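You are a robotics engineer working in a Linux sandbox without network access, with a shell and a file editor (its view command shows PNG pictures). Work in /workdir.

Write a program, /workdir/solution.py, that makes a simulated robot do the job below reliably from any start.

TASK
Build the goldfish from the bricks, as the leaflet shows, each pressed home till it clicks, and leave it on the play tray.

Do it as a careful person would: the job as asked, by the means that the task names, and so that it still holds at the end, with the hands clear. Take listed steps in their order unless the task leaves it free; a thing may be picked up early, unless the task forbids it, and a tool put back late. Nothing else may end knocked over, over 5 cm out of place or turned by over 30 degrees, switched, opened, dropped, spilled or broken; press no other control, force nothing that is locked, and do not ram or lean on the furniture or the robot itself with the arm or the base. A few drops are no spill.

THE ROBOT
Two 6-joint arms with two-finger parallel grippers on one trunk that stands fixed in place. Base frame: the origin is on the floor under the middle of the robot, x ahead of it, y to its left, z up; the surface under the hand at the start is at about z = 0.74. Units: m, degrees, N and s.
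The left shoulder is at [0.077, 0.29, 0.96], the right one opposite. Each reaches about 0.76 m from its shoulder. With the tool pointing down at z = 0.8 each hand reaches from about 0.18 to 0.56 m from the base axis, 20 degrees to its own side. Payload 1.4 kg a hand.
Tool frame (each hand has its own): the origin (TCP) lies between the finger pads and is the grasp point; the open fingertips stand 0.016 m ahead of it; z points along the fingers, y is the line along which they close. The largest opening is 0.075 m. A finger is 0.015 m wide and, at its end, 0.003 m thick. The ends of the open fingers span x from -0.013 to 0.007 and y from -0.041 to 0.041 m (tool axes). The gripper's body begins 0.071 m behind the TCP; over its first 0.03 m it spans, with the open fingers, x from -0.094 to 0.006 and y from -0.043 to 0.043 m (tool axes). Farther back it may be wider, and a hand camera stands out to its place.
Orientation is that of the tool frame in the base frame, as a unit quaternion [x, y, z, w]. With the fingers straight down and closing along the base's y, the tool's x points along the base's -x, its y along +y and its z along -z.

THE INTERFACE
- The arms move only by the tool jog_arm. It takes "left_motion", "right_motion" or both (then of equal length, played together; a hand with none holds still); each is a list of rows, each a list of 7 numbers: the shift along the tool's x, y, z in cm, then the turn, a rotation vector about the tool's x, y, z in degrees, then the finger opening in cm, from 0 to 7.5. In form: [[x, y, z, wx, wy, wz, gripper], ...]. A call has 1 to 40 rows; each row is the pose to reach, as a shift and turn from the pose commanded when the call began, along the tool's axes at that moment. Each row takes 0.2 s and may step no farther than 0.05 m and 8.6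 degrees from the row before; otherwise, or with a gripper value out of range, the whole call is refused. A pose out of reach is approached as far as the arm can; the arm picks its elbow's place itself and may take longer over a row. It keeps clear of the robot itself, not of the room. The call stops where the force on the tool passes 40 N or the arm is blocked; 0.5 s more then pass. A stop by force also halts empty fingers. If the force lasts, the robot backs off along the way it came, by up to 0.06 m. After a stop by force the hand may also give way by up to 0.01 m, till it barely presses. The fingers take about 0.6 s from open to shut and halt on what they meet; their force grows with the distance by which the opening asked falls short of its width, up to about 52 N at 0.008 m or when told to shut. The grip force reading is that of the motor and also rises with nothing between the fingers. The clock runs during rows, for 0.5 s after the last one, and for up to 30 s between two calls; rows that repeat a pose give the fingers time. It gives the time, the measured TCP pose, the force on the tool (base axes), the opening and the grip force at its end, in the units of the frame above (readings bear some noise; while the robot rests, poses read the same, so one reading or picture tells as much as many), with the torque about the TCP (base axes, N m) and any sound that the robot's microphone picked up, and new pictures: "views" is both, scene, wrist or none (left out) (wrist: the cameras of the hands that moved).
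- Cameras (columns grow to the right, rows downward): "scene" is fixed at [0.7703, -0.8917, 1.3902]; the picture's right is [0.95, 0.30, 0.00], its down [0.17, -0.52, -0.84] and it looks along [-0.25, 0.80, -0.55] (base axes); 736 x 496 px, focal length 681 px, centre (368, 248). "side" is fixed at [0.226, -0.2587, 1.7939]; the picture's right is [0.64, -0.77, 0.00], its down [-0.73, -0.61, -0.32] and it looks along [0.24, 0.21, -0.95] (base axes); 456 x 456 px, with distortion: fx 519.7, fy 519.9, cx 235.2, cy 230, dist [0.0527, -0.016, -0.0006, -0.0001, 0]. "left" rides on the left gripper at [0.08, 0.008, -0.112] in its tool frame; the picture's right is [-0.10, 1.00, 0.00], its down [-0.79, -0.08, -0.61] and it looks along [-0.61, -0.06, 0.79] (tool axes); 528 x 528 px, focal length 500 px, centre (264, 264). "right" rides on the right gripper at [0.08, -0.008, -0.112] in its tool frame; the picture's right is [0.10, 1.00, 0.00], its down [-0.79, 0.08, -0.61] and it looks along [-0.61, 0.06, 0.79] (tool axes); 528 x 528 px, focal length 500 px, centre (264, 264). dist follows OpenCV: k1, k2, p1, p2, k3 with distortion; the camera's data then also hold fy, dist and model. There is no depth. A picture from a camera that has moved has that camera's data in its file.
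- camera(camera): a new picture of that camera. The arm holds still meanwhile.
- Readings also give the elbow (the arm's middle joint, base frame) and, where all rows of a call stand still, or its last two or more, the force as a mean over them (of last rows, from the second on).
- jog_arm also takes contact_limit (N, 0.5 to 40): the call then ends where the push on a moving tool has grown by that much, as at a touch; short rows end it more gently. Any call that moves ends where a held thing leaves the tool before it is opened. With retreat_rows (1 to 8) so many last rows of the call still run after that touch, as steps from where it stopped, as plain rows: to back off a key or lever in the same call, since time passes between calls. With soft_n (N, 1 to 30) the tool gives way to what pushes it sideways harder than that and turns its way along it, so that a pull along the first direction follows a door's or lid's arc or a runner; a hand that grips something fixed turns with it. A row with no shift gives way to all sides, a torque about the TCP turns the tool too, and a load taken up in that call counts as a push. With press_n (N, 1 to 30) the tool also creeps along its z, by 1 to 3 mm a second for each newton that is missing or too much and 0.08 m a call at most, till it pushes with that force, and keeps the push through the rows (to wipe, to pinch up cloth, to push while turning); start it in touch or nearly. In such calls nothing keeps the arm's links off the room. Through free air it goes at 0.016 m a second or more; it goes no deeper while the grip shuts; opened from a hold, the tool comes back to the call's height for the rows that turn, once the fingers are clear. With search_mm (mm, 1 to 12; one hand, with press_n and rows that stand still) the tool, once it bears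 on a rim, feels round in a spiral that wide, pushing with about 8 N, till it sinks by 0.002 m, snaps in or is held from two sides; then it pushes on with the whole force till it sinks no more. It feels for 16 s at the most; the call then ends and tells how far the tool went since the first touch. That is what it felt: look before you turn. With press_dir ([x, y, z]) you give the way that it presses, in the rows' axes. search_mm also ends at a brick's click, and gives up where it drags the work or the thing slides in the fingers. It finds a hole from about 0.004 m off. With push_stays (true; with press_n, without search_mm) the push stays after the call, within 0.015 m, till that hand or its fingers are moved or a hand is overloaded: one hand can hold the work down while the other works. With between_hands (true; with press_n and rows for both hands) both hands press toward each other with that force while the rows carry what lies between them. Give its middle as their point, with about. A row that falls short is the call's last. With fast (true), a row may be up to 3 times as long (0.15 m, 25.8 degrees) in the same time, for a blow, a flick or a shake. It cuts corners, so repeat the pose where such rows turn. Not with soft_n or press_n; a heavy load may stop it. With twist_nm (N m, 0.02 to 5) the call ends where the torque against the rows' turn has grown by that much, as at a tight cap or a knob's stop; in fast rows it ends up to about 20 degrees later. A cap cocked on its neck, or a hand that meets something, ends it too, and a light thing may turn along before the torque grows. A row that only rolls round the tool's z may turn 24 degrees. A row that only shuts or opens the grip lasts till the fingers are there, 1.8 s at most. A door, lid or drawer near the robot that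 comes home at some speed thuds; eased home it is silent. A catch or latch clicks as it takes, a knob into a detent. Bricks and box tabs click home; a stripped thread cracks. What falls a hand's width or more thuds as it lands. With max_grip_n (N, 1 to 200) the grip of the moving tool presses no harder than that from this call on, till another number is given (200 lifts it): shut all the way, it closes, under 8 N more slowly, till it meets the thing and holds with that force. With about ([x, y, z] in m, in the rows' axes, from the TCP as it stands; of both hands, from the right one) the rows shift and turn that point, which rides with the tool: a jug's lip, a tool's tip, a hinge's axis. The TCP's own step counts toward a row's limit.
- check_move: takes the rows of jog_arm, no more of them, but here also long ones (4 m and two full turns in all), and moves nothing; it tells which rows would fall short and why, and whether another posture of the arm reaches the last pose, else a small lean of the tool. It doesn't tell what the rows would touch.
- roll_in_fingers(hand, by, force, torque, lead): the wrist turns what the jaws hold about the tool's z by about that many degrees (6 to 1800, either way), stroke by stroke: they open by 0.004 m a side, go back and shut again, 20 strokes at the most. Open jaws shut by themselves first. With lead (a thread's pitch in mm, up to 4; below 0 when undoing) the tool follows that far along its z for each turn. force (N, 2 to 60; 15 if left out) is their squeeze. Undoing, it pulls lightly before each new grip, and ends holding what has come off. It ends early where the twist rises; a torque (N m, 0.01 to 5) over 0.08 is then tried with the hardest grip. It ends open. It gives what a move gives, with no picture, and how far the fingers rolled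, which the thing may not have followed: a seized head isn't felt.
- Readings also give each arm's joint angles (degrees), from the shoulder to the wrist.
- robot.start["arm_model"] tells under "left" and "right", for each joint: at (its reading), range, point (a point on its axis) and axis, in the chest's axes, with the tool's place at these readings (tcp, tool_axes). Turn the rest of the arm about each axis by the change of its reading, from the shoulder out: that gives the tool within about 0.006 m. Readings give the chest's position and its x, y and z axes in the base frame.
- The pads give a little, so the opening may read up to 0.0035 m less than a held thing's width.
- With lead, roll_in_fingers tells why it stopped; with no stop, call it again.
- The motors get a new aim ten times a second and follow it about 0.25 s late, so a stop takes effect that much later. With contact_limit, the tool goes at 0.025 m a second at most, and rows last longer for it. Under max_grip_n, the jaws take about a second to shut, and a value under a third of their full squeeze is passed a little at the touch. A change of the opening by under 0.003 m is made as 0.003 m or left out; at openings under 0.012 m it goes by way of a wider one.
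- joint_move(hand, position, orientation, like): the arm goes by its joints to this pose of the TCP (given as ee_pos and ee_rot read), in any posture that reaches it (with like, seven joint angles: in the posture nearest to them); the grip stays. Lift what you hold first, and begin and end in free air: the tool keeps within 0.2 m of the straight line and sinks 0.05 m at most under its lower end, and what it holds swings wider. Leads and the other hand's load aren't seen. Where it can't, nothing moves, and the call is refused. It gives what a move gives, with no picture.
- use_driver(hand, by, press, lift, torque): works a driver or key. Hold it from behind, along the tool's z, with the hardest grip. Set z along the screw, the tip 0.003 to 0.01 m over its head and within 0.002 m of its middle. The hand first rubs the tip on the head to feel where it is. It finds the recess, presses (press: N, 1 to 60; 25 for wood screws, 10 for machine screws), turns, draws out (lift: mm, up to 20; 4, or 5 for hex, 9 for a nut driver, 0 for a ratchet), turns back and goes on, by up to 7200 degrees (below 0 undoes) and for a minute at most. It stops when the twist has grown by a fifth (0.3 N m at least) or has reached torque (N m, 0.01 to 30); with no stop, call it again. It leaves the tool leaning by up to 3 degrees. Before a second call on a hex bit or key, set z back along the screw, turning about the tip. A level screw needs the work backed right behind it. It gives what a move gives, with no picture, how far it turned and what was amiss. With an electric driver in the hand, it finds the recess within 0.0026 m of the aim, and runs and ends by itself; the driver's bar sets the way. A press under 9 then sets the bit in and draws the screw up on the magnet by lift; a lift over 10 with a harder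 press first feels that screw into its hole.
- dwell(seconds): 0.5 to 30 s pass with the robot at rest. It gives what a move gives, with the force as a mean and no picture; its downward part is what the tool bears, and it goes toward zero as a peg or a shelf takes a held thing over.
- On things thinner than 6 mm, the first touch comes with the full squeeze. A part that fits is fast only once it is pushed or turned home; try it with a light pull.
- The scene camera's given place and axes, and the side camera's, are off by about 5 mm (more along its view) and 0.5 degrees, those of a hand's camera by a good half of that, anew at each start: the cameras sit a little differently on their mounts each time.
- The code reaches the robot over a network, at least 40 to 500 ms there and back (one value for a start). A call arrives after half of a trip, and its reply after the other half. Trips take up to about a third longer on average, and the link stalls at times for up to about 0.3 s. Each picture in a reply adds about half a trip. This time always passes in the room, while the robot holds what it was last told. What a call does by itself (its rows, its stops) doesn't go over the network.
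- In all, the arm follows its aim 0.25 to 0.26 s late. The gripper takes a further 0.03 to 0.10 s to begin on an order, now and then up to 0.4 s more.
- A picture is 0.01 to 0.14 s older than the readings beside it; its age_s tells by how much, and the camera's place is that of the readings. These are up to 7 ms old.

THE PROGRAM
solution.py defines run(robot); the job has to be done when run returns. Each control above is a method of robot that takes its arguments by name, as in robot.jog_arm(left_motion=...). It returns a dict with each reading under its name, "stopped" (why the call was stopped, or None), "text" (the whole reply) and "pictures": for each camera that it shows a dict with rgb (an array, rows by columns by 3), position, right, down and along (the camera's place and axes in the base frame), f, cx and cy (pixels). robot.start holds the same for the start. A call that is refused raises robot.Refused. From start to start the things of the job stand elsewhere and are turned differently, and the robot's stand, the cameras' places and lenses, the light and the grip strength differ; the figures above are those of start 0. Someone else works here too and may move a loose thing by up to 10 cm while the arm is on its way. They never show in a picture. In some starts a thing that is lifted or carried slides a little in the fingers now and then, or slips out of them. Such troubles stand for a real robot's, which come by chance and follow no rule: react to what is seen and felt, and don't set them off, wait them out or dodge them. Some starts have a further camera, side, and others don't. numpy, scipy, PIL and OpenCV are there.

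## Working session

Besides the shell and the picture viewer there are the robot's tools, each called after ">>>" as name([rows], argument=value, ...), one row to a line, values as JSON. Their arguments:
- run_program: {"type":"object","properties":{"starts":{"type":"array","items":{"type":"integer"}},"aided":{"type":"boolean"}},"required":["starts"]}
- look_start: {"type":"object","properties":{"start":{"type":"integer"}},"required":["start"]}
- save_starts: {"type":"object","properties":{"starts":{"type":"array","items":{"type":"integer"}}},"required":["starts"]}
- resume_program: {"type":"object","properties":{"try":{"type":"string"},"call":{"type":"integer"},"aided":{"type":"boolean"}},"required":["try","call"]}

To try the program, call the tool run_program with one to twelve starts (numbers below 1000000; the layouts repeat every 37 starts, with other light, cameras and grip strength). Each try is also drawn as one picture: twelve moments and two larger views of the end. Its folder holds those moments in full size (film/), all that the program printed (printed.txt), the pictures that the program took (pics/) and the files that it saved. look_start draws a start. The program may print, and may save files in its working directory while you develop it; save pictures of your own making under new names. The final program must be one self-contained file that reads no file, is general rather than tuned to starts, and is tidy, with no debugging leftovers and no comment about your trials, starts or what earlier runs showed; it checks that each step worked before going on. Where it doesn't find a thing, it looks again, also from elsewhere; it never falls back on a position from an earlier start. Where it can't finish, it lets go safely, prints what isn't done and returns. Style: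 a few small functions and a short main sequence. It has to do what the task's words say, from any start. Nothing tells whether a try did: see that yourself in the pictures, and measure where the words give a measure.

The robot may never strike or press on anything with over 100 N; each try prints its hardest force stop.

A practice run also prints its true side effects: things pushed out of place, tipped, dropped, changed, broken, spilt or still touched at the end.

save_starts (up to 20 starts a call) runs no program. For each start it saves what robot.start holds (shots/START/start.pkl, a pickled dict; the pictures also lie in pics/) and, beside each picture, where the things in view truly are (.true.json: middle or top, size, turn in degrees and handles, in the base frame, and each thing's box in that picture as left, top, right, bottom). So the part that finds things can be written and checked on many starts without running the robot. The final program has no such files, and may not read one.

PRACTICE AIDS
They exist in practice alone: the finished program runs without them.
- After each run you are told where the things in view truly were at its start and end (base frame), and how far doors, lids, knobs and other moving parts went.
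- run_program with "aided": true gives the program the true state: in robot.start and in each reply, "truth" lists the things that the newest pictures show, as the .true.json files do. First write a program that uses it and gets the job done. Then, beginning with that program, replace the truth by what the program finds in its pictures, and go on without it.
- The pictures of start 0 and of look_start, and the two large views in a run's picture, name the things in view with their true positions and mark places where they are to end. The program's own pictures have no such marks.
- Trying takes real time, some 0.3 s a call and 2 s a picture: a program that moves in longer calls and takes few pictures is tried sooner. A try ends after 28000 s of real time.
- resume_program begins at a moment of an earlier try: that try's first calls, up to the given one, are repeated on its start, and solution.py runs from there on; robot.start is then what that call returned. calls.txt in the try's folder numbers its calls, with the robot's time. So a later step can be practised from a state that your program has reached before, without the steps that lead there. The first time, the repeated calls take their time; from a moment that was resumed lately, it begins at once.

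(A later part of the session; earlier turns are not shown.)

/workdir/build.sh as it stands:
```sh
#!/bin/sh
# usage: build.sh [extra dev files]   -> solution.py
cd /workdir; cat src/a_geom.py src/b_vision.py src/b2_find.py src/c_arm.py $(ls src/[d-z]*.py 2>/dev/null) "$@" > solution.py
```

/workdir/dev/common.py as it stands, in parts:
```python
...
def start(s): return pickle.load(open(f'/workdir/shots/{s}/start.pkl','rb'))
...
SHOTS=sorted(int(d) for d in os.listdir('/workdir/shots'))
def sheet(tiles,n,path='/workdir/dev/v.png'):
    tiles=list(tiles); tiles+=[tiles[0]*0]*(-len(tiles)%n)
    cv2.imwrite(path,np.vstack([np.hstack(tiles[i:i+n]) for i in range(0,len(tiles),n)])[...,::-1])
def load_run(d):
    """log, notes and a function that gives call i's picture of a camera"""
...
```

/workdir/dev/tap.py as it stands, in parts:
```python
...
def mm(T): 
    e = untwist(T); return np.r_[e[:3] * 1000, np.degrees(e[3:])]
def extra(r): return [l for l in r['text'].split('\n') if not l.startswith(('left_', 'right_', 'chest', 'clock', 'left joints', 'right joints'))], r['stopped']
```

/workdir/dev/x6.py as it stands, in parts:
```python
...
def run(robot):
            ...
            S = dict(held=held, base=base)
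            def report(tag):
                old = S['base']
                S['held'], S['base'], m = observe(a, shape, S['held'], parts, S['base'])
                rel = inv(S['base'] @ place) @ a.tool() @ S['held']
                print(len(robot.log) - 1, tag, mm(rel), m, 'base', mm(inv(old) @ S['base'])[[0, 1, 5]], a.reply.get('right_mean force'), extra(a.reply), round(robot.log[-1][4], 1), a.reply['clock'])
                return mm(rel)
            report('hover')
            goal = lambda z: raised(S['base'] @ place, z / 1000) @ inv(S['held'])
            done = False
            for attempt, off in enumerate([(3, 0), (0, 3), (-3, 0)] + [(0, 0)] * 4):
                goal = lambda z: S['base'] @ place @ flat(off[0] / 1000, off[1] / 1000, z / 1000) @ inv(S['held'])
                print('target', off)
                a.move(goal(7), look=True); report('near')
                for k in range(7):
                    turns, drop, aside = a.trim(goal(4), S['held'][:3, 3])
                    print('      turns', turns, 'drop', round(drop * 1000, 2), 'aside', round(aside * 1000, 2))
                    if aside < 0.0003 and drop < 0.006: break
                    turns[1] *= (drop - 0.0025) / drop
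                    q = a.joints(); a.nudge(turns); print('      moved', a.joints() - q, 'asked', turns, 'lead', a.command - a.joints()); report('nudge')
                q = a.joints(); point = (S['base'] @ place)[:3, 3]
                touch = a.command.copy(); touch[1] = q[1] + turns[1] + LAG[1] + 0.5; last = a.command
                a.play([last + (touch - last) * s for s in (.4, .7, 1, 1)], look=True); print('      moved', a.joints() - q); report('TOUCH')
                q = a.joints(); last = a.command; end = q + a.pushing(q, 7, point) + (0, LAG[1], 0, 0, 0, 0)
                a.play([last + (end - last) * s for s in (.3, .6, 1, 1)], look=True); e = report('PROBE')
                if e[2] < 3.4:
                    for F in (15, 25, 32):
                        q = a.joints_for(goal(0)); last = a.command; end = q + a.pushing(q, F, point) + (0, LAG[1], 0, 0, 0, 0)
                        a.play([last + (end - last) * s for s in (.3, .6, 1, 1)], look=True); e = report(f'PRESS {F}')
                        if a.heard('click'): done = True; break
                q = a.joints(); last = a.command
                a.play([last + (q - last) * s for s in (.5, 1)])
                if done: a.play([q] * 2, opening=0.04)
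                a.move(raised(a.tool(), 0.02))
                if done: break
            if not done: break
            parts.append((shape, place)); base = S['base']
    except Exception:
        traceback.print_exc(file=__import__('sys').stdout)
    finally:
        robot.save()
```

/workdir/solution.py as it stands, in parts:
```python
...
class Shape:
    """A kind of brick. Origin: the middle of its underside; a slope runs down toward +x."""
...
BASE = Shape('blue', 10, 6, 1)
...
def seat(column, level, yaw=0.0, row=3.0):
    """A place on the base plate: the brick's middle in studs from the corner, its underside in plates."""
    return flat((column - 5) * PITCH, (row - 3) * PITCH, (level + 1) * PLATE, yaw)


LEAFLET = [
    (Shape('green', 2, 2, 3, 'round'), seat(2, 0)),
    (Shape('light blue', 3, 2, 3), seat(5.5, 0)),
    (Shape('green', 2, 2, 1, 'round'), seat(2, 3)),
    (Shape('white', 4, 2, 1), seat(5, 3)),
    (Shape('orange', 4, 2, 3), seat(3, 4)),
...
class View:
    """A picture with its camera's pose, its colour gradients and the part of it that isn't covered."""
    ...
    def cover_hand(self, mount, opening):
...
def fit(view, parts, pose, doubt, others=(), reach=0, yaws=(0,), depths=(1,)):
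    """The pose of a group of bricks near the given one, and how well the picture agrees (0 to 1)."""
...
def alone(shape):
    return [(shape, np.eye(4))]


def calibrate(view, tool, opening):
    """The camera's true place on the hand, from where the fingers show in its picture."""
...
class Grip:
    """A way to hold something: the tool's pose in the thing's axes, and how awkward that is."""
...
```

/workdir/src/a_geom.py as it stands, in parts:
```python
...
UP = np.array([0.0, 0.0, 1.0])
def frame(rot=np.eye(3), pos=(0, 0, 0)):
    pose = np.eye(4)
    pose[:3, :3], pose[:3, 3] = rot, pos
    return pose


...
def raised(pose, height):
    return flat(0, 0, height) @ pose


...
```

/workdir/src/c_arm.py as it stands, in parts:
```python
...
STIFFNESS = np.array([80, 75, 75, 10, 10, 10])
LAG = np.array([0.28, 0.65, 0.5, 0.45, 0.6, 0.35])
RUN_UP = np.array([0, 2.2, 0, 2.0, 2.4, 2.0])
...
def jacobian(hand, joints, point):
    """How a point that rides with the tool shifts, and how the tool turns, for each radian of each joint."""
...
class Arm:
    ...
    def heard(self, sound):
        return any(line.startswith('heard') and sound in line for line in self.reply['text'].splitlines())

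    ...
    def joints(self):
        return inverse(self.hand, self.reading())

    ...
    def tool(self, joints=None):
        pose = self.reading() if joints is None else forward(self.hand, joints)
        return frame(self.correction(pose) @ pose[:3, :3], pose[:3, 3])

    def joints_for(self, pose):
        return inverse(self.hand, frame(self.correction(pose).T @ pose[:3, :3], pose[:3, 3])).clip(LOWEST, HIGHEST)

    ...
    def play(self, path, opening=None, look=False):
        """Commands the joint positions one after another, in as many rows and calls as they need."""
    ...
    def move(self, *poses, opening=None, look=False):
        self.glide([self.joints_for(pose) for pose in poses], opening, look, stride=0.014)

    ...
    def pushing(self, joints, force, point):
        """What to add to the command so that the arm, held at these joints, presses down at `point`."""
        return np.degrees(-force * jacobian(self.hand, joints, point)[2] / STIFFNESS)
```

```bash
cd /workdir && python - <<'EOF'
s=open('dev/x6.py').read()
i=s.index("            done = False"); j=s.index("            if not done: break")
new='''            done = False
            def axes():
                b = np.radians(a.joints()[0]); return np.array([np.cos(b), np.sin(b), 0]), np.array([-np.sin(b), np.cos(b), 0])
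            def err(tag):
                e = report(tag, False); r, t = axes(); d = S['base'][:3, :3] @ place[:3, :3] @ e[:3]
                e = np.r_[d @ r, d @ t - off, e[2:]]
                print(len(robot.log) - 1, f'{tag:6}', e, 'dq', a.joints() - S.get('q', 0), S['m'], a.reply.get('right_mean force'), extra(a.reply)[0], round(robot.log[-1][4], 1)); S['q'] = a.joints()
                return e
            for attempt, off in enumerate([1.5, -1.5] + [0] * 5):
                r, t = axes(); sign = 1 if (attempt + n) % 2 else -1
                goal = lambda z, out=0: frame(pos=(r * out + t * off + UP * z) / 1000) @ S['base'] @ place @ inv(S['held'])
                print('target', off, sign)
                a.move(goal(9, 2 * sign), look=True); e = err('near')
                for k in range(6):
                    if abs(e[1]) < 0.25 and abs(e[5]) < 0.5: break
                    q = a.joints(); J = jacobian('right', q, (a.tool() @ S['held'])[:3, 3]); turns = np.zeros(6)
                    if abs(e[5]) < 0.5: turns[4] = np.degrees(-e[1] / 1000 / (t @ J[:3, 4]))
                    else: turns[4:] = np.degrees(np.linalg.solve([t @ J[:3, 4:], J[5, 4:]], [-e[1] / 1000, -np.radians(e[5])]))
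                    mv = turns != 0; end = np.where(mv, q + turns + LAG, a.command)
                    a.play([end - mv * RUN_UP * s for s in (1, .7, .3, 0, 0)], look=True); e = err('nudge')
                point = (S['base'] @ place)[:3, 3]
                def planar(out, down):
                    J = jacobian('right', a.joints(), point); turns = np.zeros(6)
                    turns[1:4] = np.degrees(np.linalg.solve([r @ J[:3, 1:4], J[2, 1:4], t @ J[3:, 1:4]], [out / 1000, -down / 1000, 0])); return turns
                def load(F, f): return np.degrees((f * r - F * UP) @ jacobian('right', a.joints(), point)[:3] / STIFFNESS)
                def ramp(end): last = a.command; a.play([last + (end - last) * s for s in (.25, .5, .75, 1, 1)], look=True)
                q = a.joints(); turns = planar(2 * sign - e[0], e[2] - 3.5)
                touch = q + turns + LAG * np.clip(turns / .3, -1, 1); last = a.command; end = touch + load(3, 0)
                a.play([last + (touch - last) * s for s in (.4, .8, 1)] + [(touch + end) / 2, end, end], look=True); e = err('LAND')
                way = -np.sign(e[0]); f = 0.6
                for k in range(6):
                    if e[2] < 3.5 or e[0] * way > 0.3: break
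                    turns = planar(-e[0], 0); ramp(a.joints() + turns + load(3.5, way * f)); last = e; e = err(f'drag{f:.1f}')
                    if abs(e[0] - last[0]) < 0.4: f += 0.5
                if e[2] < 3.6 and not off:
                    for F in (20, 30):
                        q = a.joints_for(goal(0)); ramp(q + a.pushing(q, F, point)); e = err(f'PRESS{F}')
                        if a.heard('click'): done = True; break
                q = a.joints(); last = a.command
                a.play([last + (q - last) * s for s in (.5, 1)])
                if done: a.play([q] * 2, opening=0.04)
                a.move(raised(a.tool(), 0.02))
                if done: break
'''
s=s[:i]+new+s[j:]
s=s.replace("def report(tag):","def report(tag, say=True):").replace("                print(len(robot.log) - 1, tag, mm(rel)","                S['m'] = m\n                if say: print(len(robot.log) - 1, tag, mm(rel)")
open('dev/x7.py','w').write(s)
EOF
./build.sh dev/tap.py dev/x7.py && python -c "import solution"
```

```text
(no output)
```

>>> run_program(starts=[140,66,103], aided=true)

```text
start 140: the program ran to its end; ended at 292 s after 143 calls; force stops 0; side effects: none; picture: runs/014_start140/film.png
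truly, at the start (base frame, m): play tray top [0.525, 0.013, 0.744], turned -93.0 degrees; blue base plate middle [0.458, 0.015, 0.749], turned 88.0 degrees; light blue two-by-three brick middle [0.612, 0.029, 0.756], turned -94.0 degrees; green round brick middle [0.42, -0.12, 0.756], turned -92.0 degrees; white two-by-four building plate middle [0.501, 0.277, 0.749], turned -90.0 degrees; green round plate middle [0.481, -0.127, 0.749], turned 89.0 degrees; orange two-by-four brick middle [0.562, 0.275, 0.756], turned 88.0 degrees; orange two-by-three brick middle [0.538, -0.198, 0.756], turned 90.0 degrees; yellow two-by-four building plate middle [0.475, -0.206, 0.749], turned 87.0 degrees; orange two-by-three building plate middle [0.616, 0.107, 0.749], turned -94.0 degrees; orange two-by-four building plate middle [0.624, 0.269, 0.749], turned -92.0 degrees; orange two-by-two brick middle [0.417, -0.186, 0.756], turned -96.0 degrees; orange two-by-two sloped brick middle [0.539, -0.131, 0.756], turned -95.0 degrees; red two-by-two sloped brick middle [0.5, 0.2, 0.756], turned 84.0 degrees; white one-by-two brick middle [0.433, 0.3, 0.756], turned -96.0 degrees; black round brick middle [0.429, 0.243, 0.756], turned 89.0 degrees
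truly, at the end (base frame, m): play tray top [0.525, 0.013, 0.744], turned -93.0 degrees; blue base plate middle [0.454, 0.01, 0.749], turned 87.0 degrees; light blue two-by-three brick middle [0.612, 0.029, 0.756], turned -94.0 degrees; green round brick middle [0.42, -0.12, 0.756], turned -92.0 degrees; white two-by-four building plate middle [0.502, 0.277, 0.749], turned -90.0 degrees; green round plate middle [0.452, -0.038, 0.775], turned 87.0 degrees; orange two-by-four brick middle [0.562, 0.275, 0.756], turned 88.0 degrees; orange two-by-three brick middle [0.455, 0.018, 0.762], turned 87.0 degrees; yellow two-by-four building plate middle [0.454, 0.01, 0.775], turned 87.0 degrees; orange two-by-three building plate middle [0.616, 0.107, 0.749], turned -94.0 degrees; orange two-by-four building plate middle [0.624, 0.269, 0.749], turned -92.0 degrees; orange two-by-two brick middle [0.452, -0.038, 0.762], turned -93.0 degrees; orange two-by-two sloped brick middle [0.54, -0.131, 0.756], turned -95.0 degrees; red two-by-two sloped brick middle [0.5, 0.2, 0.756], turned 84.0 degrees; white one-by-two brick middle [0.433, 0.3, 0.756], turned -96.0 degrees; black round brick middle [0.429, 0.243, 0.756], turned 89.0 degrees
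28  0.5   0.32  0.33] (0.6, 0.68) base [ 0.49 -2.32 -0.04] None ([], None) 4.9 243.6
target 1.5 1
117 near   [ 0.46  0.35 11.45  0.15  0.19 -0.08] dq [ 34.96  54.25  65.68  53.87   9.47 -51.19] (0.6, 0.67) None [] 2.5
118 nudge  [ 0.07 -0.69  8.49 -0.12  0.35 -0.18] dq [ 0.07  0.11  0.3  -0.45 -0.23  0.06] (0.59, 0.67) None [] 2.8
119 nudge  [ 0.36 -0.32  6.59 -0.16  0.26 -0.37] dq [ 0.02  0.22  0.06 -0.28  0.1   0.18] (0.6, 0.66) None [] 2.8
120 nudge  [ 0.6   0.43  6.49 -0.02  0.05 -0.34] dq [-0.04 -0.04  0.1  -0.13  0.25 -0.02] (0.6, 0.67) None [] 2.8
121 nudge  [-0.17 -0.25  5.62 -0.06  0.35 -0.46] dq [ 0.1   0.07  0.07  0.05 -0.27  0.07] (0.6, 0.66) None [] 3.2
122 LAND   [ 0.68 -0.49  1.67  0.07  0.17 -0.35] dq [-0.07  0.67 -0.34 -0.11 -0.15 -0.02] (0.61, 0.67) None [] 4.9
target -1.5 -1
125 near   [-0.25  3.82  3.19  1.02  0.58  0.52] dq [-0.26 -0.52  0.38  1.05  0.38 -0.4 ] (0.61, 0.67) None [] 6.1
126 nudge  [-0.96 -0.53  3.66  0.03  1.24  0.05] dq [-0.16 -0.62  1.22 -0.96 -0.99  0.07] (0.61, 0.67) None [] 4.0
127 nudge  [-1.14 -0.26  3.71  0.23  1.17 -0.33] dq [ 0.06  0.   -0.   -0.05 -0.03  0.55] (0.61, 0.66) None [] 2.7
128 nudge  [-1.04 -0.6   3.95  0.14  1.11 -0.3 ] dq [-0.06 -0.25  0.4  -0.37  0.04 -0.04] (0.62, 0.67) None [] 2.8
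129 nudge  [-2.24 -0.47  3.58  0.34  1.13 -0.38] dq [-0.09 -0.01  0.09  0.07  0.22 -0.  ] (0.62, 0.66) None [] 3.7
130 nudge  [-2.15 -0.43  3.51  0.42  0.96 -0.49] dq [-0.02  0.02 -0.04  0.04  0.11  0.06] (0.62, 0.67) None [] 4.5
131 nudge  [-2.28 -0.08  4.11  0.43  0.92 -0.48] dq [ 0.02 -0.1   0.06  0.05  0.12 -0.05] (0.62, 0.66) None [] 2.7
132 LAND   [-2.54  0.08  3.24  0.42  0.62 -0.52] dq [ 0.09  0.25 -0.06  0.01 -0.16  0.15] (0.61, 0.67) None [] 5.2
target 0 1
135 near   [ 4.92 -0.42 15.17 -0.76 -0.75 -0.13] dq [ 0.06 -1.03 -0.88  0.27  0.5  -0.51] (0.6, 0.67) None [] 1.9
136 nudge  [ 2.81 -0.6   9.55 -0.16 -0.11  0.  ] dq [ 0.1   0.61  0.09 -0.13  0.02  0.05] (0.6, 0.67) None [] 2.8
137 nudge  [ 2.86  0.4   8.63 -0.03 -0.35  0.09] dq [-0.15 -0.04  0.32 -0.34  0.27 -0.21] (0.6, 0.67) None [] 2.8
138 nudge  [ 2.81 -0.16  8.69 -0.01 -0.15  0.1 ] dq [ 0.01 -0.02 -0.01  0.01 -0.11  0.  ] (0.59, 0.67) None [] 2.7
139 LAND   [ 0.79  1.22  1.95 -0.12 -0.68 -0.17] dq [-0.07  0.22  1.34 -1.2  -0.05 -0.02] (0.61, 0.67) None [] 5.0
140 PRESS20 [ 0.32  0.62 -0.69 -0.38  0.08  0.07] dq [ 0.08  0.78  0.   -0.22 -0.09  0.03] (0.61, 0.67) None ['heard: click'] 7.6
real time 637 in calls 616 calls 144 pictures 110 clock 291.4

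start 66: the program ran to its end; ended at 281 s after 145 calls; force stops 0; side effects: none; picture: runs/014_start66/film.png
truly, at the start (base frame, m): play tray top [0.525, 0.013, 0.744], turned -93.0 degrees; blue base plate middle [0.458, 0.015, 0.749], turned 88.0 degrees; light blue two-by-three brick middle [0.612, 0.029, 0.756], turned -94.0 degrees; green round brick middle [0.42, -0.12, 0.756], turned -92.0 degrees; white two-by-four building plate middle [0.502, 0.277, 0.749], turned -90.0 degrees; green round plate middle [0.481, -0.127, 0.749], turned 89.0 degrees; orange two-by-four brick middle [0.562, 0.275, 0.756], turned 88.0 degrees; orange two-by-three brick middle [0.538, -0.198, 0.756], turned 90.0 degrees; yellow two-by-four building plate middle [0.475, -0.206, 0.749], turned 87.0 degrees; orange two-by-three building plate middle [0.616, 0.107, 0.749], turned -94.0 degrees; orange two-by-four building plate middle [0.624, 0.269, 0.749], turned -92.0 degrees; orange two-by-two brick middle [0.417, -0.187, 0.756], turned -96.0 degrees; orange two-by-two sloped brick middle [0.539, -0.131, 0.756], turned -95.0 degrees; red two-by-two sloped brick middle [0.5, 0.2, 0.756], turned 84.0 degrees; white one-by-two brick middle [0.433, 0.3, 0.756], turned -96.0 degrees; black round brick middle [0.429, 0.243, 0.756], turned 89.0 degrees
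truly, at the end (base frame, m): play tray top [0.525, 0.013, 0.744], turned -93.0 degrees; blue base plate middle [0.457, 0.012, 0.749], turned 88.0 degrees; light blue two-by-three brick middle [0.612, 0.029, 0.756], turned -94.0 degrees; green round brick middle [0.42, -0.12, 0.756], turned -92.0 degrees; white two-by-four building plate middle [0.501, 0.277, 0.749], turned -90.0 degrees; green round plate middle [0.455, -0.036, 0.775], turned 88.0 degrees; orange two-by-four brick middle [0.562, 0.275, 0.756], turned 88.0 degrees; orange two-by-three brick middle [0.457, 0.02, 0.762], turned 87.0 degrees; yellow two-by-four building plate middle [0.457, 0.012, 0.775], turned 88.0 degrees; orange two-by-three building plate middle [0.616, 0.106, 0.749], turned -94.0 degrees; orange two-by-four building plate middle [0.624, 0.268, 0.749], turned -92.0 degrees; orange two-by-two brick middle [0.455, -0.036, 0.762], turned -92.0 degrees; orange two-by-two sloped brick middle [0.539, -0.131, 0.756], turned -95.0 degrees; red two-by-two sloped brick middle [0.5, 0.2, 0.756], turned 84.0 degrees; white one-by-two brick middle [0.433, 0.3, 0.756], turned -96.0 degrees; black round brick middle [0.429, 0.243, 0.756], turned 89.0 degrees
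9
111 PRESS20 [-0.51 -0.49  0.72 -0.16  0.34 -0.02] dq [-0.03  1.83 -1.99  1.33  0.02 -0.05] (0.64, 0.67) None ['heard: click'] 9.2
held [-0.49  0.04 -0.6   0.09  0.27  0.15] 0.587867857496913
120 hover [-1.38  1.21 28.65  0.58  0.74 -0.23] (0.6, 0.67) base [ 1.43 -0.98  0.05] None ([], None) 4.6 239.8
target 1.5 1
121 near   [ 1.36 -1.37 11.49  0.18  0.12 -0.12] dq [ 34.74  54.66  64.97  54.08  10.02 -51.94] (0.6, 0.66) None [] 2.2
122 nudge  [ 1.58  0.22  7.03  0.3  -0.31 -0.03] dq [ 0.08  0.54 -0.01 -0.36  0.32 -0.08] (0.61, 0.66) None [] 2.6
123 LAND   [ 0.89  0.17  5.2   0.55 -0.55 -0.03] dq [-0.13  0.25  0.08 -0.09 -0.03  0.01] (0.57, 0.66) None [] 5.1
124 drag0.6 [ 0.9   0.21  4.84  0.59 -1.7   0.11] dq [-0.08 -0.06  0.09 -0.05 -0.11  0.08] (0.58, 0.66) None [] 6.9
125 drag1.1 [ 0.88  0.26  4.76  0.85 -1.81  0.2 ] dq [-0.01  0.04  0.04  0.04 -0.02 -0.02] (0.58, 0.66) None [] 6.6
126 drag1.6 [ 0.65  0.19  4.81  0.63 -1.93 -0.07] dq [ 0.05 -0.15  0.29 -0.03 -0.03  0.12] (0.58, 0.66) None [] 7.4
127 drag2.1 [-4.75 -0.03  3.98  1.53 -1.28  0.13] dq [ 0.13 -0.07  0.36  0.63  0.08  0.05] (0.59, 0.66) None [] 6.9
target -1.5 -1
130 near   [-3.55  0.56  9.66  0.3   0.27 -0.44] dq [ 0.47 -0.13 -1.21  1.07 -2.12  0.72] (0.6, 0.65) None [] 1.9
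131 nudge  [-5.16  0.14  6.09  0.03  0.68 -0.44] dq [ 0.13  0.02  0.91 -0.86 -0.25  0.12] (0.59, 0.65) None [] 2.5
132 LAND   [-2.79  0.25  3.25  0.13  0.19 -0.43] dq [-0.02  1.05 -1.23  0.41 -0.03 -0.04] (0.6, 0.66) None [] 4.0
target 0 1
135 near   [ 4.88  2.29 14.35 -0.91 -0.46 -0.07] dq [ 0.4  -0.15 -2.46  1.46  0.15 -0.17] (0.58, 0.66) None [] 1.9
136 nudge  [ 3.72 -0.    9.4  -0.78  0.59  0.12] dq [ 0.01  0.75 -0.25  0.1  -0.77 -0.15] (0.6, 0.66) None [] 2.9
137 LAND   [ 3.   -0.09  5.01 -0.71 -1.44  0.16] dq [-0.12 -0.1   1.35 -1.48 -0.08  0.06] (0.58, 0.66) None [] 4.8
138 drag0.6 [ 3.04 -0.01  4.8  -1.09 -1.99  0.05] dq [ 0.01 -0.56  1.12 -0.92 -0.06 -0.05] (0.58, 0.66) None [] 6.4
139 drag1.1 [ 3.07  0.17  4.48 -1.51 -2.6  -0.  ] dq [ 0.03 -0.54  1.1  -0.92 -0.07  0.05] (0.58, 0.66) None [] 6.7
140 drag1.6 [ 3.05  0.31  4.24 -1.56 -2.84 -0.23] dq [ 0.1  -0.39  0.7  -0.54  0.02  0.11] (0.58, 0.66) None [] 6.0
141 drag2.1 [ 0.4   0.78  1.49 -1.26 -2.84  0.12] dq [-0.   -0.36  1.39 -0.22 -0.01  0.19] (0.56, 0.66) None [] 6.3
142 PRESS20 [ 0.58  0.91 -1.26  0.2  -0.29  0.1 ] dq [ 0.32  3.77 -5.64  4.43 -0.59  0.07] (0.57, 0.65) None ['heard: click'] 7.4
real time 704 in calls 683 calls 146 pictures 112 clock 280.9

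start 103: the program ran to its end; ended at 331 s after 148 calls; force stops 0; side effects: none; picture: runs/014_start103/film.png
truly, at the start (base frame, m): play tray top [0.525, 0.013, 0.744], turned -93.0 degrees; blue base plate middle [0.458, 0.015, 0.749], turned 88.0 degrees; light blue two-by-three brick middle [0.612, 0.029, 0.756], turned -94.0 degrees; green round brick middle [0.42, -0.12, 0.756], turned -92.0 degrees; white two-by-four building plate middle [0.501, 0.277, 0.749], turned -90.0 degrees; green round plate middle [0.481, -0.127, 0.749], turned 89.0 degrees; orange two-by-four brick middle [0.562, 0.275, 0.756], turned 88.0 degrees; orange two-by-three brick middle [0.538, -0.198, 0.756], turned 90.0 degrees; yellow two-by-four building plate middle [0.475, -0.206, 0.749], turned 87.0 degrees; orange two-by-three building plate middle [0.616, 0.107, 0.749], turned -94.0 degrees; orange two-by-four building plate middle [0.624, 0.269, 0.749], turned -92.0 degrees; orange two-by-two brick middle [0.417, -0.186, 0.756], turned -96.0 degrees; orange two-by-two sloped brick middle [0.539, -0.131, 0.756], turned -95.0 degrees; red two-by-two sloped brick middle [0.5, 0.2, 0.756], turned 84.0 degrees; white one-by-two brick middle [0.433, 0.3, 0.756], turned -96.0 degrees; black round brick middle [0.429, 0.243, 0.756], turned 89.0 degrees
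truly, at the end (base frame, m): play tray top [0.525, 0.013, 0.744], turned -93.0 degrees; blue base plate middle [0.457, 0.013, 0.749], turned 88.0 degrees; light blue two-by-three brick middle [0.612, 0.029, 0.756], turned -94.0 degrees; green round brick middle [0.42, -0.12, 0.756], turned -92.0 degrees; white two-by-four building plate middle [0.501, 0.277, 0.749], turned -90.0 degrees; green round plate middle [0.455, -0.035, 0.775], turned 88.0 degrees; orange two-by-four brick middle [0.562, 0.275, 0.756], turned 88.0 degrees; orange two-by-three brick middle [0.457, 0.021, 0.762], turned 88.0 degrees; yellow two-by-four building plate middle [0.457, 0.013, 0.775], turned 88.0 degrees; orange two-by-three building plate middle [0.616, 0.107, 0.749], turned -94.0 degrees; orange two-by-four building plate middle [0.624, 0.269, 0.749], turned -92.0 degrees; orange two-by-two brick middle [0.455, -0.035, 0.762], turned -92.0 degrees; orange two-by-two sloped brick middle [0.539, -0.131, 0.756], turned -95.0 degrees; red two-by-two sloped brick middle [0.5, 0.2, 0.756], turned 84.0 degrees; white one-by-two brick middle [0.433, 0.3, 0.756], turned -96.0 degrees; black round brick middle [0.429, 0.243, 0.756], turned 89.0 degrees
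.0
114 nudge  [-5.8   1.07  5.33  0.72 -0.09 -0.05] dq [-0.09 -0.38  0.56 -0.38  0.25 -0.06] (0.61, 0.67) None [] 4.3
115 nudge  [-6.01  0.68  5.15  0.67  0.04 -0.11] dq [ 0.07 -0.03  0.1  -0.11 -0.25  0.14] (0.6, 0.65) None [] 2.9
116 nudge  [-6.52  0.31  4.65  0.78  0.16 -0.23] dq [ 0.    0.18 -0.25  0.28 -0.14  0.14] (0.61, 0.67) None [] 3.4
117 LAND   [-2.79  0.28  4.43  0.71  0.1  -0.19] dq [-0.13  1.77 -3.    1.48 -0.   -0.15] (0.61, 0.66) None [] 4.8
118 drag0.6 [-1.46  0.13  4.54  0.84  0.24 -0.06] dq [-0.07  0.73 -1.47  0.87 -0.   -0.08] (0.61, 0.66) None [] 7.6
119 drag0.6 [-0.05 -0.07  3.7   0.73  0.15  0.09] dq [-0.05  0.54 -0.8   0.27  0.   -0.05] (0.62, 0.65) None [] 6.6
120 drag0.6 [-0.07 -0.08  3.49  0.76  0.16  0.12] dq [-0.03  0.   -0.05  0.06  0.   -0.03] (0.62, 0.65) None [] 10.1
121 PRESS20 [-0.3  -0.45  0.54 -0.1   0.1   0.09] dq [ 0.31 -0.8   3.17 -2.78 -0.34  0.17] (0.6, 0.65) None ['heard: click'] 9.7
held [ 1.15  0.07 -0.95 -0.    0.4   0.38] 0.570202065451578
130 hover [-2.09  1.98 29.05  0.69  0.42  0.45] (0.58, 0.67) base [ 1.13 -0.99  0.  ] None ([], None) 5.3 297.0
target 1.5 1
131 near   [ 0.03 -0.18  9.71  0.08  0.09  0.14] dq [ 34.8   54.15  66.2   53.58   9.96 -51.82] (0.59, 0.65) None [] 2.7
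132 LAND   [ 0.63 -0.25  3.35  0.17  0.05  0.28] dq [-0.14  0.81 -0.06 -0.63 -0.01  0.01] (0.57, 0.65) None [] 5.0
target -1.5 -1
135 near   [-4.6   0.88  7.72  0.58  0.59  0.02] dq [-0.45 -1.09  0.8   0.81  0.07 -0.16] (0.57, 0.64) None [] 2.7
136 nudge  [-4.14 -0.43  4.77  0.32  0.47 -0.13] dq [-0.05  0.01  0.58 -0.86 -0.19  0.12] (0.56, 0.64) None [] 3.1
137 nudge  [-4.27  0.52  4.47  0.49  0.31 -0.12] dq [ 0.09 -0.06  0.17 -0.08  0.34  0.03] (0.57, 0.64) None [] 3.1
138 nudge  [-3.95  0.23  5.09  0.48  0.03 -0.11] dq [-0.14 -0.18  0.28 -0.32  0.04  0.04] (0.57, 0.65) None [] 2.9
139 LAND   [-3.21  0.42  2.78  0.71 -0.05 -0.05] dq [ 0.    0.82 -0.82  0.36  0.06 -0.11] (0.59, 0.64) None [] 4.5
target 0 1
142 near   [ 1.29 -2.47 11.33  0.02  0.28  0.05] dq [ 0.27 -0.1  -1.92  1.44 -0.5   0.05] (0.57, 0.64) None [] 2.3
143 nudge  [ 2.96  0.16 11.08  0.18 -0.21  0.2 ] dq [ 0.19  0.25 -0.37 -0.06  0.58  0.23] (0.57, 0.64) None [] 2.9
144 LAND   [ 0.8   1.2   1.79  0.45 -0.23  0.36] dq [-0.08  0.18  1.87 -1.69 -0.04 -0.11] (0.56, 0.64) None [] 5.5
145 PRESS20 [ 0.64  0.94 -1.2  -0.31  0.04  0.23] dq [-0.09  0.21  1.16 -1.29 -0.24  0.05] (0.54, 0.63) None ['heard: click'] 9.2
real time 682 in calls 661 calls 149 pictures 113 clock 331.2
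```

```bash
cd /workdir && for s in 140 66 103; do echo == $s; awk '/^held/{n++} n<4' runs/014_start$s/printed.txt | grep -v -E "^held|hover" | sed -E 's/ dq .*\) / /; s/None //; s/\[\] //' | awk '/nudge/{printf "%s ", gensub(/.*\[ *[-0-9.]+ +([-0-9.]+) +([-0-9.]+).*/,"\\1@\\2",1); next} {print}' 2>/dev/null || true; done | cut -c1-150 | head -150
```

```text
== 140
[  78.91   -8.65 -104.99  -30.6   -27.62   81.1 ] 0.8733367705521252
reset [ 0.1 -0.   0.   0.   0.   0. ] ([], None)
base [455.75  17.92 743.03  -0.     0.    88.  ] 0.7006991984831444
target 1.5 -1
9 near   [-6.01  0.78  4.82  0.82  0.39  0.13] 2.6
0.01@4.41 11 LAND   [-1.54  0.11  4.37  0.46  0.45 -0.16] 4.9
12 drag0.6 [-0.1   0.12  4.48  0.66  0.58 -0.22] 5.5
13 drag0.6 [-0.11  0.1   4.55  0.68  0.35 -0.25] 6.3
14 drag1.1 [ 1.7   0.11  4.32  0.47  0.31 -0.24] 5.7
target -1.5 1
17 near   [-1.67  3.06  4.57  0.94  0.6  -0.17] 3.1
-1.37@4.63 -1.29@4.72 -1.2@9.5 0.37@7.23 -0.24@6.98 23 LAND   [ 2.04 -0.01  4.34 -0.22  0.11  0.13] 5.3
24 drag0.6 [ 0.21 -0.07  4.44 -0.29  0.07  0.08] 5.7
25 drag0.6 [-0.04 -0.06  4.43 -0.33  0.11  0.08] 2.5
26 drag1.1 [-1.45 -0.08  4.17 -0.21  0.19  0.07] 4.7
target 0 -1
29 near   [-4.52 -0.18  5.45  0.4   0.14 -0.26] 1.9
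30 LAND   [-1.92 -0.13  4.27  0.49  0.19 -0.26] 4.0
31 drag0.6 [-1.65 -0.19  4.34  0.65  0.34 -0.22] 5.7
32 drag1.1 [-0.01 -0.01  3.41  0.68  0.42 -0.26] 8.0
33 PRESS20 [ 0.15  0.31 -0.29  0.03  0.11  0.02] ['heard: click'] 10.1
target 1.5 1
43 near   [ 0.33 -1.    9.15  0.05  0.22 -0.16] 2.4
0.78@7.83 1.@6.76 0.01@6.25 47 LAND   [ 3.06  0.06  4.4   0.1   0.42 -0.17] 4.5
48 drag0.6 [ 3.04  0.09  4.53 -0.35  0.06 -0.14] 6.6
49 drag1.1 [ 0.43  0.11  4.46 -0.21  0.05 -0.15] 7.6
50 drag1.1 [-2.24  0.05  4.37  0.11  0.37 -0.14] 8.7
target -1.5 -1
53 near   [-5.04  1.84  8.48  0.63  0.21  0.02] 2.2
-0.7@6.25 -0.13@6.73 56 LAND   [-2.6  -0.11  4.45  0.34  0.42  0.06] 4.3
57 drag0.6 [-1.4  -0.15  4.52  0.47  0.48  0.05] 5.9
58 drag0.6 [-0.64 -0.14  4.42  0.32  0.4  -0.  ] 4.9
59 drag0.6 [-0.66 -0.14  4.44  0.36  0.41  0.06] 5.3
60 drag1.1 [-0.25 -0.13  4.43  0.33  0.38  0.01] 6.0
61 drag1.1 [ 1.75 -0.13  4.37  0.15  0.18  0.12] 5.8
target 0 1
64 near   [ 3.1  -0.72 11.21 -0.21 -0.15 -0.02] 2.0
-0.02@5.16 66 LAND   [-0.07 -0.18  3.3   0.36  0.43 -0.04] 5.1
67 PRESS20 [ 0.01 -0.06  0.03 -0.01  0.21 -0.02] ['heard: click'] 8.4
target 1.5 -1
77 near   [-5.33  0.16  4.6   0.52  0.28 -0.14] 4.0
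78 LAND   [-4.12  0.09  4.83  0.76  0.53 -0.12] 6.3
79 drag0.6 [-2.31  0.09  4.82  0.9   0.55 -0.1 ] 6.4
80 drag0.6 [-1.79  0.08  4.78  0.89  0.5  -0.07] 6.1
81 drag0.6 [-1.78  0.08  4.77  0.89  0.49 -0.07] 5.6
82 drag1.1 [0.97 0.   4.43 0.66 0.29 0.12] 6.1
target -1.5 1
85 near   [-1.31  2.4   5.12  0.68  0.5   0.06] 2.6
-1.24@5.08 0.18@4.79 88 LAND   [ 0.72  0.27  4.56  0.23  0.54 -0.06] 5.1
89 drag0.6 [ 0.69  0.23  4.55  0.09  0.38 -0.09] 6.9
90 drag1.1 [ 0.45  0.21  4.58 -0.07  0.23 -0.06] 7.1
91 drag1.6 [-0.04  0.24  4.54 -0.05  0.26 -0.17] 7.0
92 drag1.6 [-0.05  0.24  4.54 -0.07  0.26 -0.18] 6.4
93 drag2.1 [-1.82  0.31  4.57  0.09  0.33 -0.31] 7.6
target 0 -1
96 near   [-4.54 -0.61  7.47  0.38  0.35 -0.1 ] 2.1
-1.84@4.32 -2.04@4.38 0.6@4.92 -0.2@4.39 101 LAND   [-3.08 -0.28  4.47  0.53 -0.02  0.35] 6.3
102 drag0.6 [-1.79 -0.36  4.56  0.66  0.15  0.39] 7.0
103 drag0.6 [-1.8  -0.39  4.58  0.63  0.17  0.4 ] 6.2
104 drag1.1 [-0.21 -0.13  3.64  0.59  0.11 -0.01] 8.2
105 drag1.1 [-0.2  -0.11  3.62  0.64  0.11  0.  ] 8.4
106 drag1.6 [-0.21 -0.12  3.47  0.58  0.08 -0.02] 9.7
107 PRESS20 [-0.12 -0.03  0.13 -0.06  0.13 -0.05] ['heard: click'] 8.9
== 66
[  82.79   -8.71 -113.2   -30.66  -27.78   81.14] 0.8860507084462045
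reset [-0.1   0.1  -0.    0.11 -0.   -0.  ] ([], None)
base [455.79  17.92 742.94   0.     0.    88.  ] 0.6865017787604016
target 1.5 -1
9 near   [-2.47 -0.08 10.18 -0.05 -0.11 -0.05] 2.3
10 LAND   [-2.16  0.13  4.4   0.17 -0.08  0.07] 4.4
11 drag0.6 [-2.09  0.11  4.39  0.45  0.17  0.05] 5.2
12 drag1.1 [0.48 0.08 4.39 0.26 0.03 0.03] 5.4
target -1.5 1
15 near   [-1.65  2.61  4.37  0.54  0.45  0.41] 2.6
-1.33@5.41 0.03@5.46 18 LAND   [ 4.85  0.04  4.33 -0.26  0.44  0.28] 4.3
19 drag0.6 [ 4.87  0.07  4.6  -0.88 -0.11  0.26] 5.5
20 drag1.1 [ 1.58  0.09  4.63 -1.13 -0.35  0.29] 5.8
21 drag1.1 [ 0.84  0.07  4.64 -1.15 -0.32  0.31] 5.0
22 drag1.1 [ 0.85  0.06  4.62 -1.17 -0.32  0.27] 5.0
23 drag1.6 [-3.06  0.26  4.17 -0.49  0.1   0.2 ] 5.2
target 0 -1
26 near   [-5.56  0.68  9.67  0.75  0.47  0.29] 2.0
-0.29@4.5 -0.1@4.65 29 LAND   [-0.   -0.01  3.61  0.24  0.26 -0.12] 5.0
30 drag0.6 [ 0.01 -0.    3.14  0.29  0.23 -0.1 ] 9.3
31 PRESS20 [ 0.15  0.22 -0.18 -0.14  0.14 -0.05] ['heard: click'] 9.4
target 1.5 1
41 near   [ 0.56 -1.86  9.23  0.24  0.18 -0.17] 2.5
1.17@7.35 1.37@7.65 1.18@8.06 0.17@8.13 46 LAND   [ 2.39  0.16  4.57 -0.52  0.08 -0.23] 5.4
47 drag0.6 [ 2.36  0.18  4.58 -0.61  0.01 -0.11] 7.2
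48 drag1.1 [-1.81  0.18  4.38 -0.12  0.28 -0.11] 7.2
target -1.5 -1
51 near   [ 0.2   2.23 13.37 -0.48  0.    0.15] 2.0
-2.47@9.8 0.48@4.84 -0.72@4.42 0.26@4.37 0.46@4.61 -0.21@4.64 58 LAND   [-1.27 -0.11  4.27  0.11  0.19  0.26] 4.0
59 drag0.6 [-1.24 -0.15  4.29  0.09  0.25  0.2 ] 5.6
60 drag1.1 [-1.09 -0.14  4.29  0.08  0.21  0.21] 5.5
61 drag1.6 [-0.42 -0.14  4.31  0.02  0.18  0.14] 6.4
62 drag1.6 [-0.4  -0.11  4.31  0.28  0.27  0.22] 6.4
63 drag2.1 [-0.36 -0.05  4.33  0.28  0.25  0.15] 7.2
64 drag2.6 [-0.27 -0.01  4.34  0.08  0.18 -0.01] 7.1
target 0 1
67 near   [ 0.52 -1.47 11.56  0.1   0.15 -0.19] 2.1
-0.04@7.89 69 LAND   [ 0.82 -0.05  4.35  0.61  0.02 -0.26] 4.5
70 drag0.6 [ 0.82 -0.04  4.35  0.57  0.01 -0.26] 6.9
71 drag1.1 [-0.09 -0.15  3.49  0.56  0.06 -0.26] 7.9
72 PRESS20 [-0.08  0.11 -0.03  0.52  0.25  0.14] ['heard: click'] 7.4
target 1.5 -1
82 near   [-4.18 -0.89  5.    0.87  0.75  0.07] 6.4
1.16@4.75 2.11@4.71 -0.02@9.15 86 LAND   [-2.83  0.08  4.41 -0.57  0.31 -0.09] 7.6
87 drag0.6 [-0.43 -0.03  4.56 -0.53  0.45 -0.08] 9.5
88 drag0.6 [ 0.28  0.01  4.54 -0.41  0.46 -0.05] 10.9
89 drag0.6 [ 0.29  0.01  4.54 -0.42  0.47 -0.08] 10.4
90 drag1.1 [ 1.67 -0.08  4.63 -0.66  0.33 -0.06] 9.6
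target -1.5 1
93 near   [-1.79  4.73  4.62  0.27  0.35  0.03] 5.0
1.25@5.07 -2.14@5.54 -1.65@5.15 -0.31@4.96 0.18@5. 99 LAND   [ 4.27  0.21  4.7  -0.51  0.16  0.14] 6.8
100 drag0.6 [ 4.23  0.22  4.98 -1.07 -0.34  0.15] 10.3
101 drag1.1 [ 3.25  0.21  5.08 -1.39 -0.55  0.12] 9.5
102 drag1.1 [ 2.12  0.23  5.02 -1.24 -0.47  0.09] 9.2
103 drag1.1 [ 1.99  0.22  5.02 -1.25 -0.45  0.08] 9.2
104 drag1.6 [-2.14  0.25  4.54 -0.71 -0.11  0.04] 8.5
target 0 -1
107 near   [ 0.75  0.49 13.38 -0.42 -0.26  0.05] 2.1
-0.59@8.24 -0.02@7.84 110 LAND   [-0.3  -0.18  3.5  -0.66 -0.46 -0.04] 7.9
111 PRESS20 [-0.51 -0.49  0.72 -0.16  0.34 -0.02] ['heard: click'] 9.2
== 103
[  79.41   -7.13 -112.37  -30.56  -27.83   80.98] 0.8905266493781459
reset [-0.  0.  0. -0.  0.  0.] ([], None)
base [455.73  17.94 743.73   0.    -0.    88.  ] 0.6759563271550573
target 1.5 -1
9 near   [-4.8   0.04  6.71  0.45 -0.03  0.  ] 2.6
10 LAND   [-2.19  0.03  4.12  0.42 -0.15 -0.04] 4.3
11 drag0.6 [-1.14  0.03  4.17  0.55 -0.    0.01] 6.5
12 drag0.6 [-1.12  0.01  4.18  0.48 -0.03 -0.05] 5.6
13 drag1.1 [ 2.42 -0.01  4.08  0.36 -0.18  0.05] 6.5
target -1.5 1
16 near   [-0.68  1.55  6.71  0.4   0.47 -0.11] 2.2
-0.6@5.78 -0.34@4.52 0.61@6.32 -0.66@6.97 0.35@6.47 -0.7@7.47 23 LAND   [ 0.34 -0.71  4.38 -0.33  0.61  0.12] 4.4
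24 drag0.6 [ 0.33 -0.72  4.37 -0.43  0.54  0.15] 6.5
25 drag1.1 [ 0.32 -0.72  4.34 -0.56  0.38  0.12] 7.3
26 drag1.6 [ 0.2  -0.71  4.32 -0.6   0.32  0.06] 7.4
27 drag2.1 [-2.71 -0.69  4.41 -0.28  0.59 -0.01] 7.0
target 0 -1
30 near   [-6.49  0.19  4.56  0.64  0.62  0.11] 3.1
31 LAND   [-1.25  0.25  4.41  0.56  0.37  0.13] 7.4
32 drag0.6 [-1.1   0.23  4.44  0.69  0.47  0.21] 6.8
33 drag1.1 [ 3.22  0.16  4.06  0.   -0.04  0.11] 6.7
target 0 1
36 near   [-1.2   0.14  4.51  0.67  0.53  0.17] 3.4
37 LAND   [2.17 0.15 4.14 0.64 0.39 0.19] 6.2
```

```bash
cd /workdir
cd dev && python - <<'EOF'
from common import *
keys={}
for s in SHOTS:
    st=start(s)
    for c,p in st['pictures'].items(): keys.setdefault((c,tuple(sorted(p))),[]).append((p['f'],p['cx'],p['cy'],*p['rgb'].shape[:2]))
for k,v in keys.items(): print(k,len(v),np.min(v,0),np.max(v,0))
EOF
cat > m7.py <<'EOF'
from common import *
from solution import *
tiles=[]
for d,i in (('014_start66',142),('014_start66',138),('014_start140',140)):
    log,notes,pic=load_run(d); im=pic(i,'right')['rgb']; tiles.append(cv2.resize(im[130:310,170:350],None,fx=3,fy=3,interpolation=cv2.INTER_CUBIC))
sheet(tiles,3)
EOF
python m7.py
```

```text
('scene', ('age_s', 'along', 'cx', 'cy', 'down', 'f', 'position', 'rgb', 'right')) 57 [490.1 368.  248.  496.  736. ] [681.4 368.  248.  496.  736. ]
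('right', ('age_s', 'along', 'cx', 'cy', 'down', 'f', 'position', 'rgb', 'right')) 57 [499.5 264.  264.  528.  528. ] [499.5 264.  264.  528.  528. ]
('left', ('age_s', 'along', 'cx', 'cy', 'down', 'f', 'position', 'rgb', 'right')) 57 [499.5 264.  264.  528.  528. ] [499.5 264.  264.  528.  528. ]
('side', ('age_s', 'along', 'cx', 'cy', 'dist', 'down', 'f', 'fy', 'model', 'position', 'rgb', 'right')) 57 [364.5 235.2 230.  456.  456. ] [621.6 235.2 230.  456.  456. ]
```

View /workdir/dev/v.png

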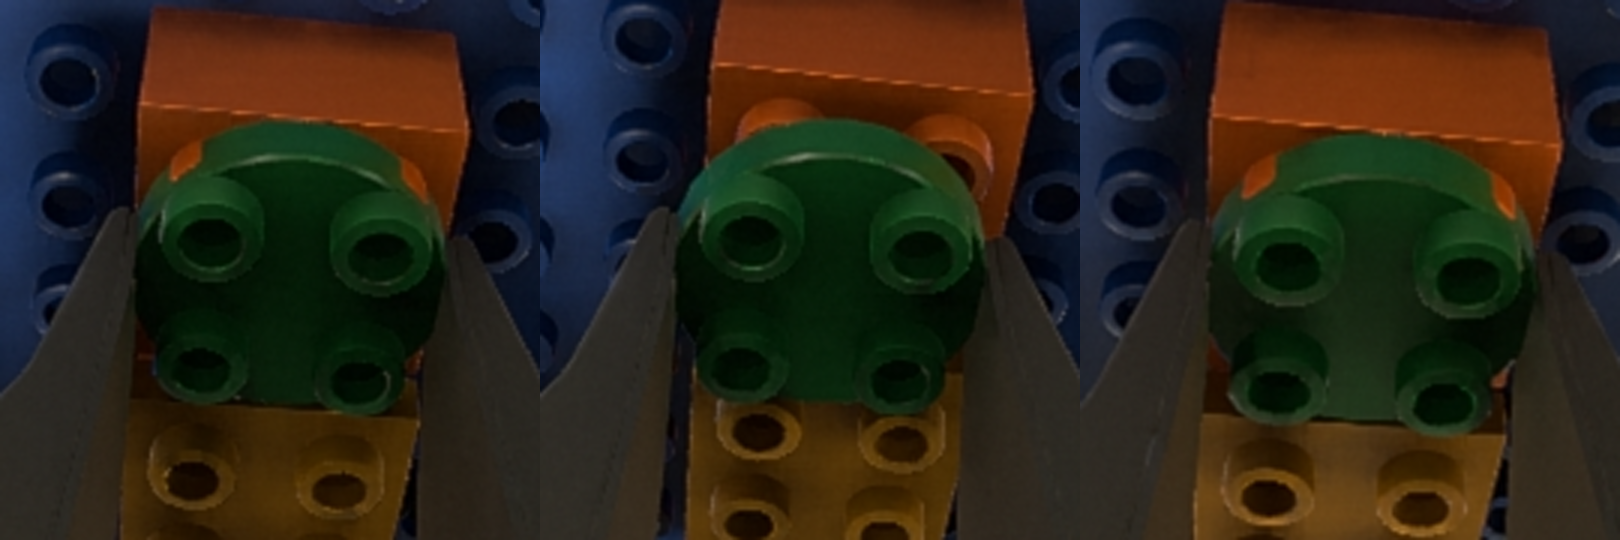

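```bash
cd /workdir/dev && cat > m8.py <<'EOF'
from common import *
from solution import *
import solution
for d,i in (('014_start66',142),('014_start103',145),('014_start140',140)):
    log,notes,pic=load_run(d); st=log[0][2]
    T=lambda r: frame(Rotation.from_quat(r['right_ee_rot']).as_matrix(),r['right_ee_pos'])
    mount,_=calibrate(View(pic(0,'right')),T(st),.075)
    v=View(pic(i,'right'),T(log[i][2])@mount); v.cover_hand(mount,log[i][2]['right_grip_width'])
    parts=alone(BASE)+[(LEAFLET[5][0],seat(5.5,0)),(LEAFLET[10][0],seat(2,0)),(LEAFLET[6][0],seat(5,3))]
    guess=T(log[i][2])@inv(Grip(0,9,(0,0,.0012),.0315,0).pose)
    b0,m=fit(v,alone(LEAFLET[2][0]),guess,[.003]*3+[.03]*3,reach=15)
    base,m2=fit(v,parts,b0@inv(seat(2,3)),[.01]*3+[.1]*3,[(LEAFLET[2][0],b0)],reach=20)
    base,m2=fit(v,parts,base,[.01]*3+[.1]*3,[(LEAFLET[2][0],b0)])
    for seam in (.25,.35,.45,.55,.7):
        solution.SEAM=seam/1000; sh=Shape('green',2,2,1,'round'); b=b0
        for k in range(3): b,m=fit(v,alone(sh),b,[.003]*3+[.03]*3)
        print(d,seam,mm(inv(base@seat(2,3))@b),round(m,3),round(m2,2))
EOF
python m8.py
```

```text
014_start66 0.25 [ 0.6   0.06 -0.65  0.23 -0.2   0.15] 0.566 0.65
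014_start66 0.35 [ 0.24  0.03 -0.28  0.31  0.05  0.21] 0.572 0.65
014_start66 0.45 [-0.11 -0.01  0.1   0.25  0.26  0.23] 0.582 0.65
014_start66 0.55 [-0.4  -0.04  0.39  0.21  0.47  0.2 ] 0.575 0.65
014_start66 0.7 [-0.92 -0.09  0.94  0.14  0.77  0.13] 0.573 0.65
014_start103 0.25 [ 0.66  0.02 -0.66 -0.27  0.09  0.25] 0.548 0.63
014_start103 0.35 [ 0.42  0.01 -0.43 -0.22  0.2   0.3 ] 0.549 0.63
014_start103 0.45 [ 0.11  0.02 -0.16 -0.11  0.38  0.36] 0.555 0.63
014_start103 0.55 [-0.35 -0.02  0.29 -0.11  0.56  0.36] 0.56 0.63
014_start103 0.7 [-0.93 -0.06  0.83 -0.09  0.87  0.36] 0.554 0.63
014_start140 0.25 [ 0.19  0.08 -0.12 -0.37  0.06  0.09] 0.609 0.67
014_start140 0.35 [-0.15  0.05  0.13 -0.43  0.46  0.1 ] 0.62 0.67
014_start140 0.45 [-0.41  0.03  0.37 -0.45  0.56  0.11] 0.636 0.67
014_start140 0.55 [-0.74 -0.    0.7  -0.52  0.61  0.07] 0.63 0.67
014_start140 0.7 [-1.25 -0.04  1.2  -0.47  0.76  0.17] 0.624 0.67
```

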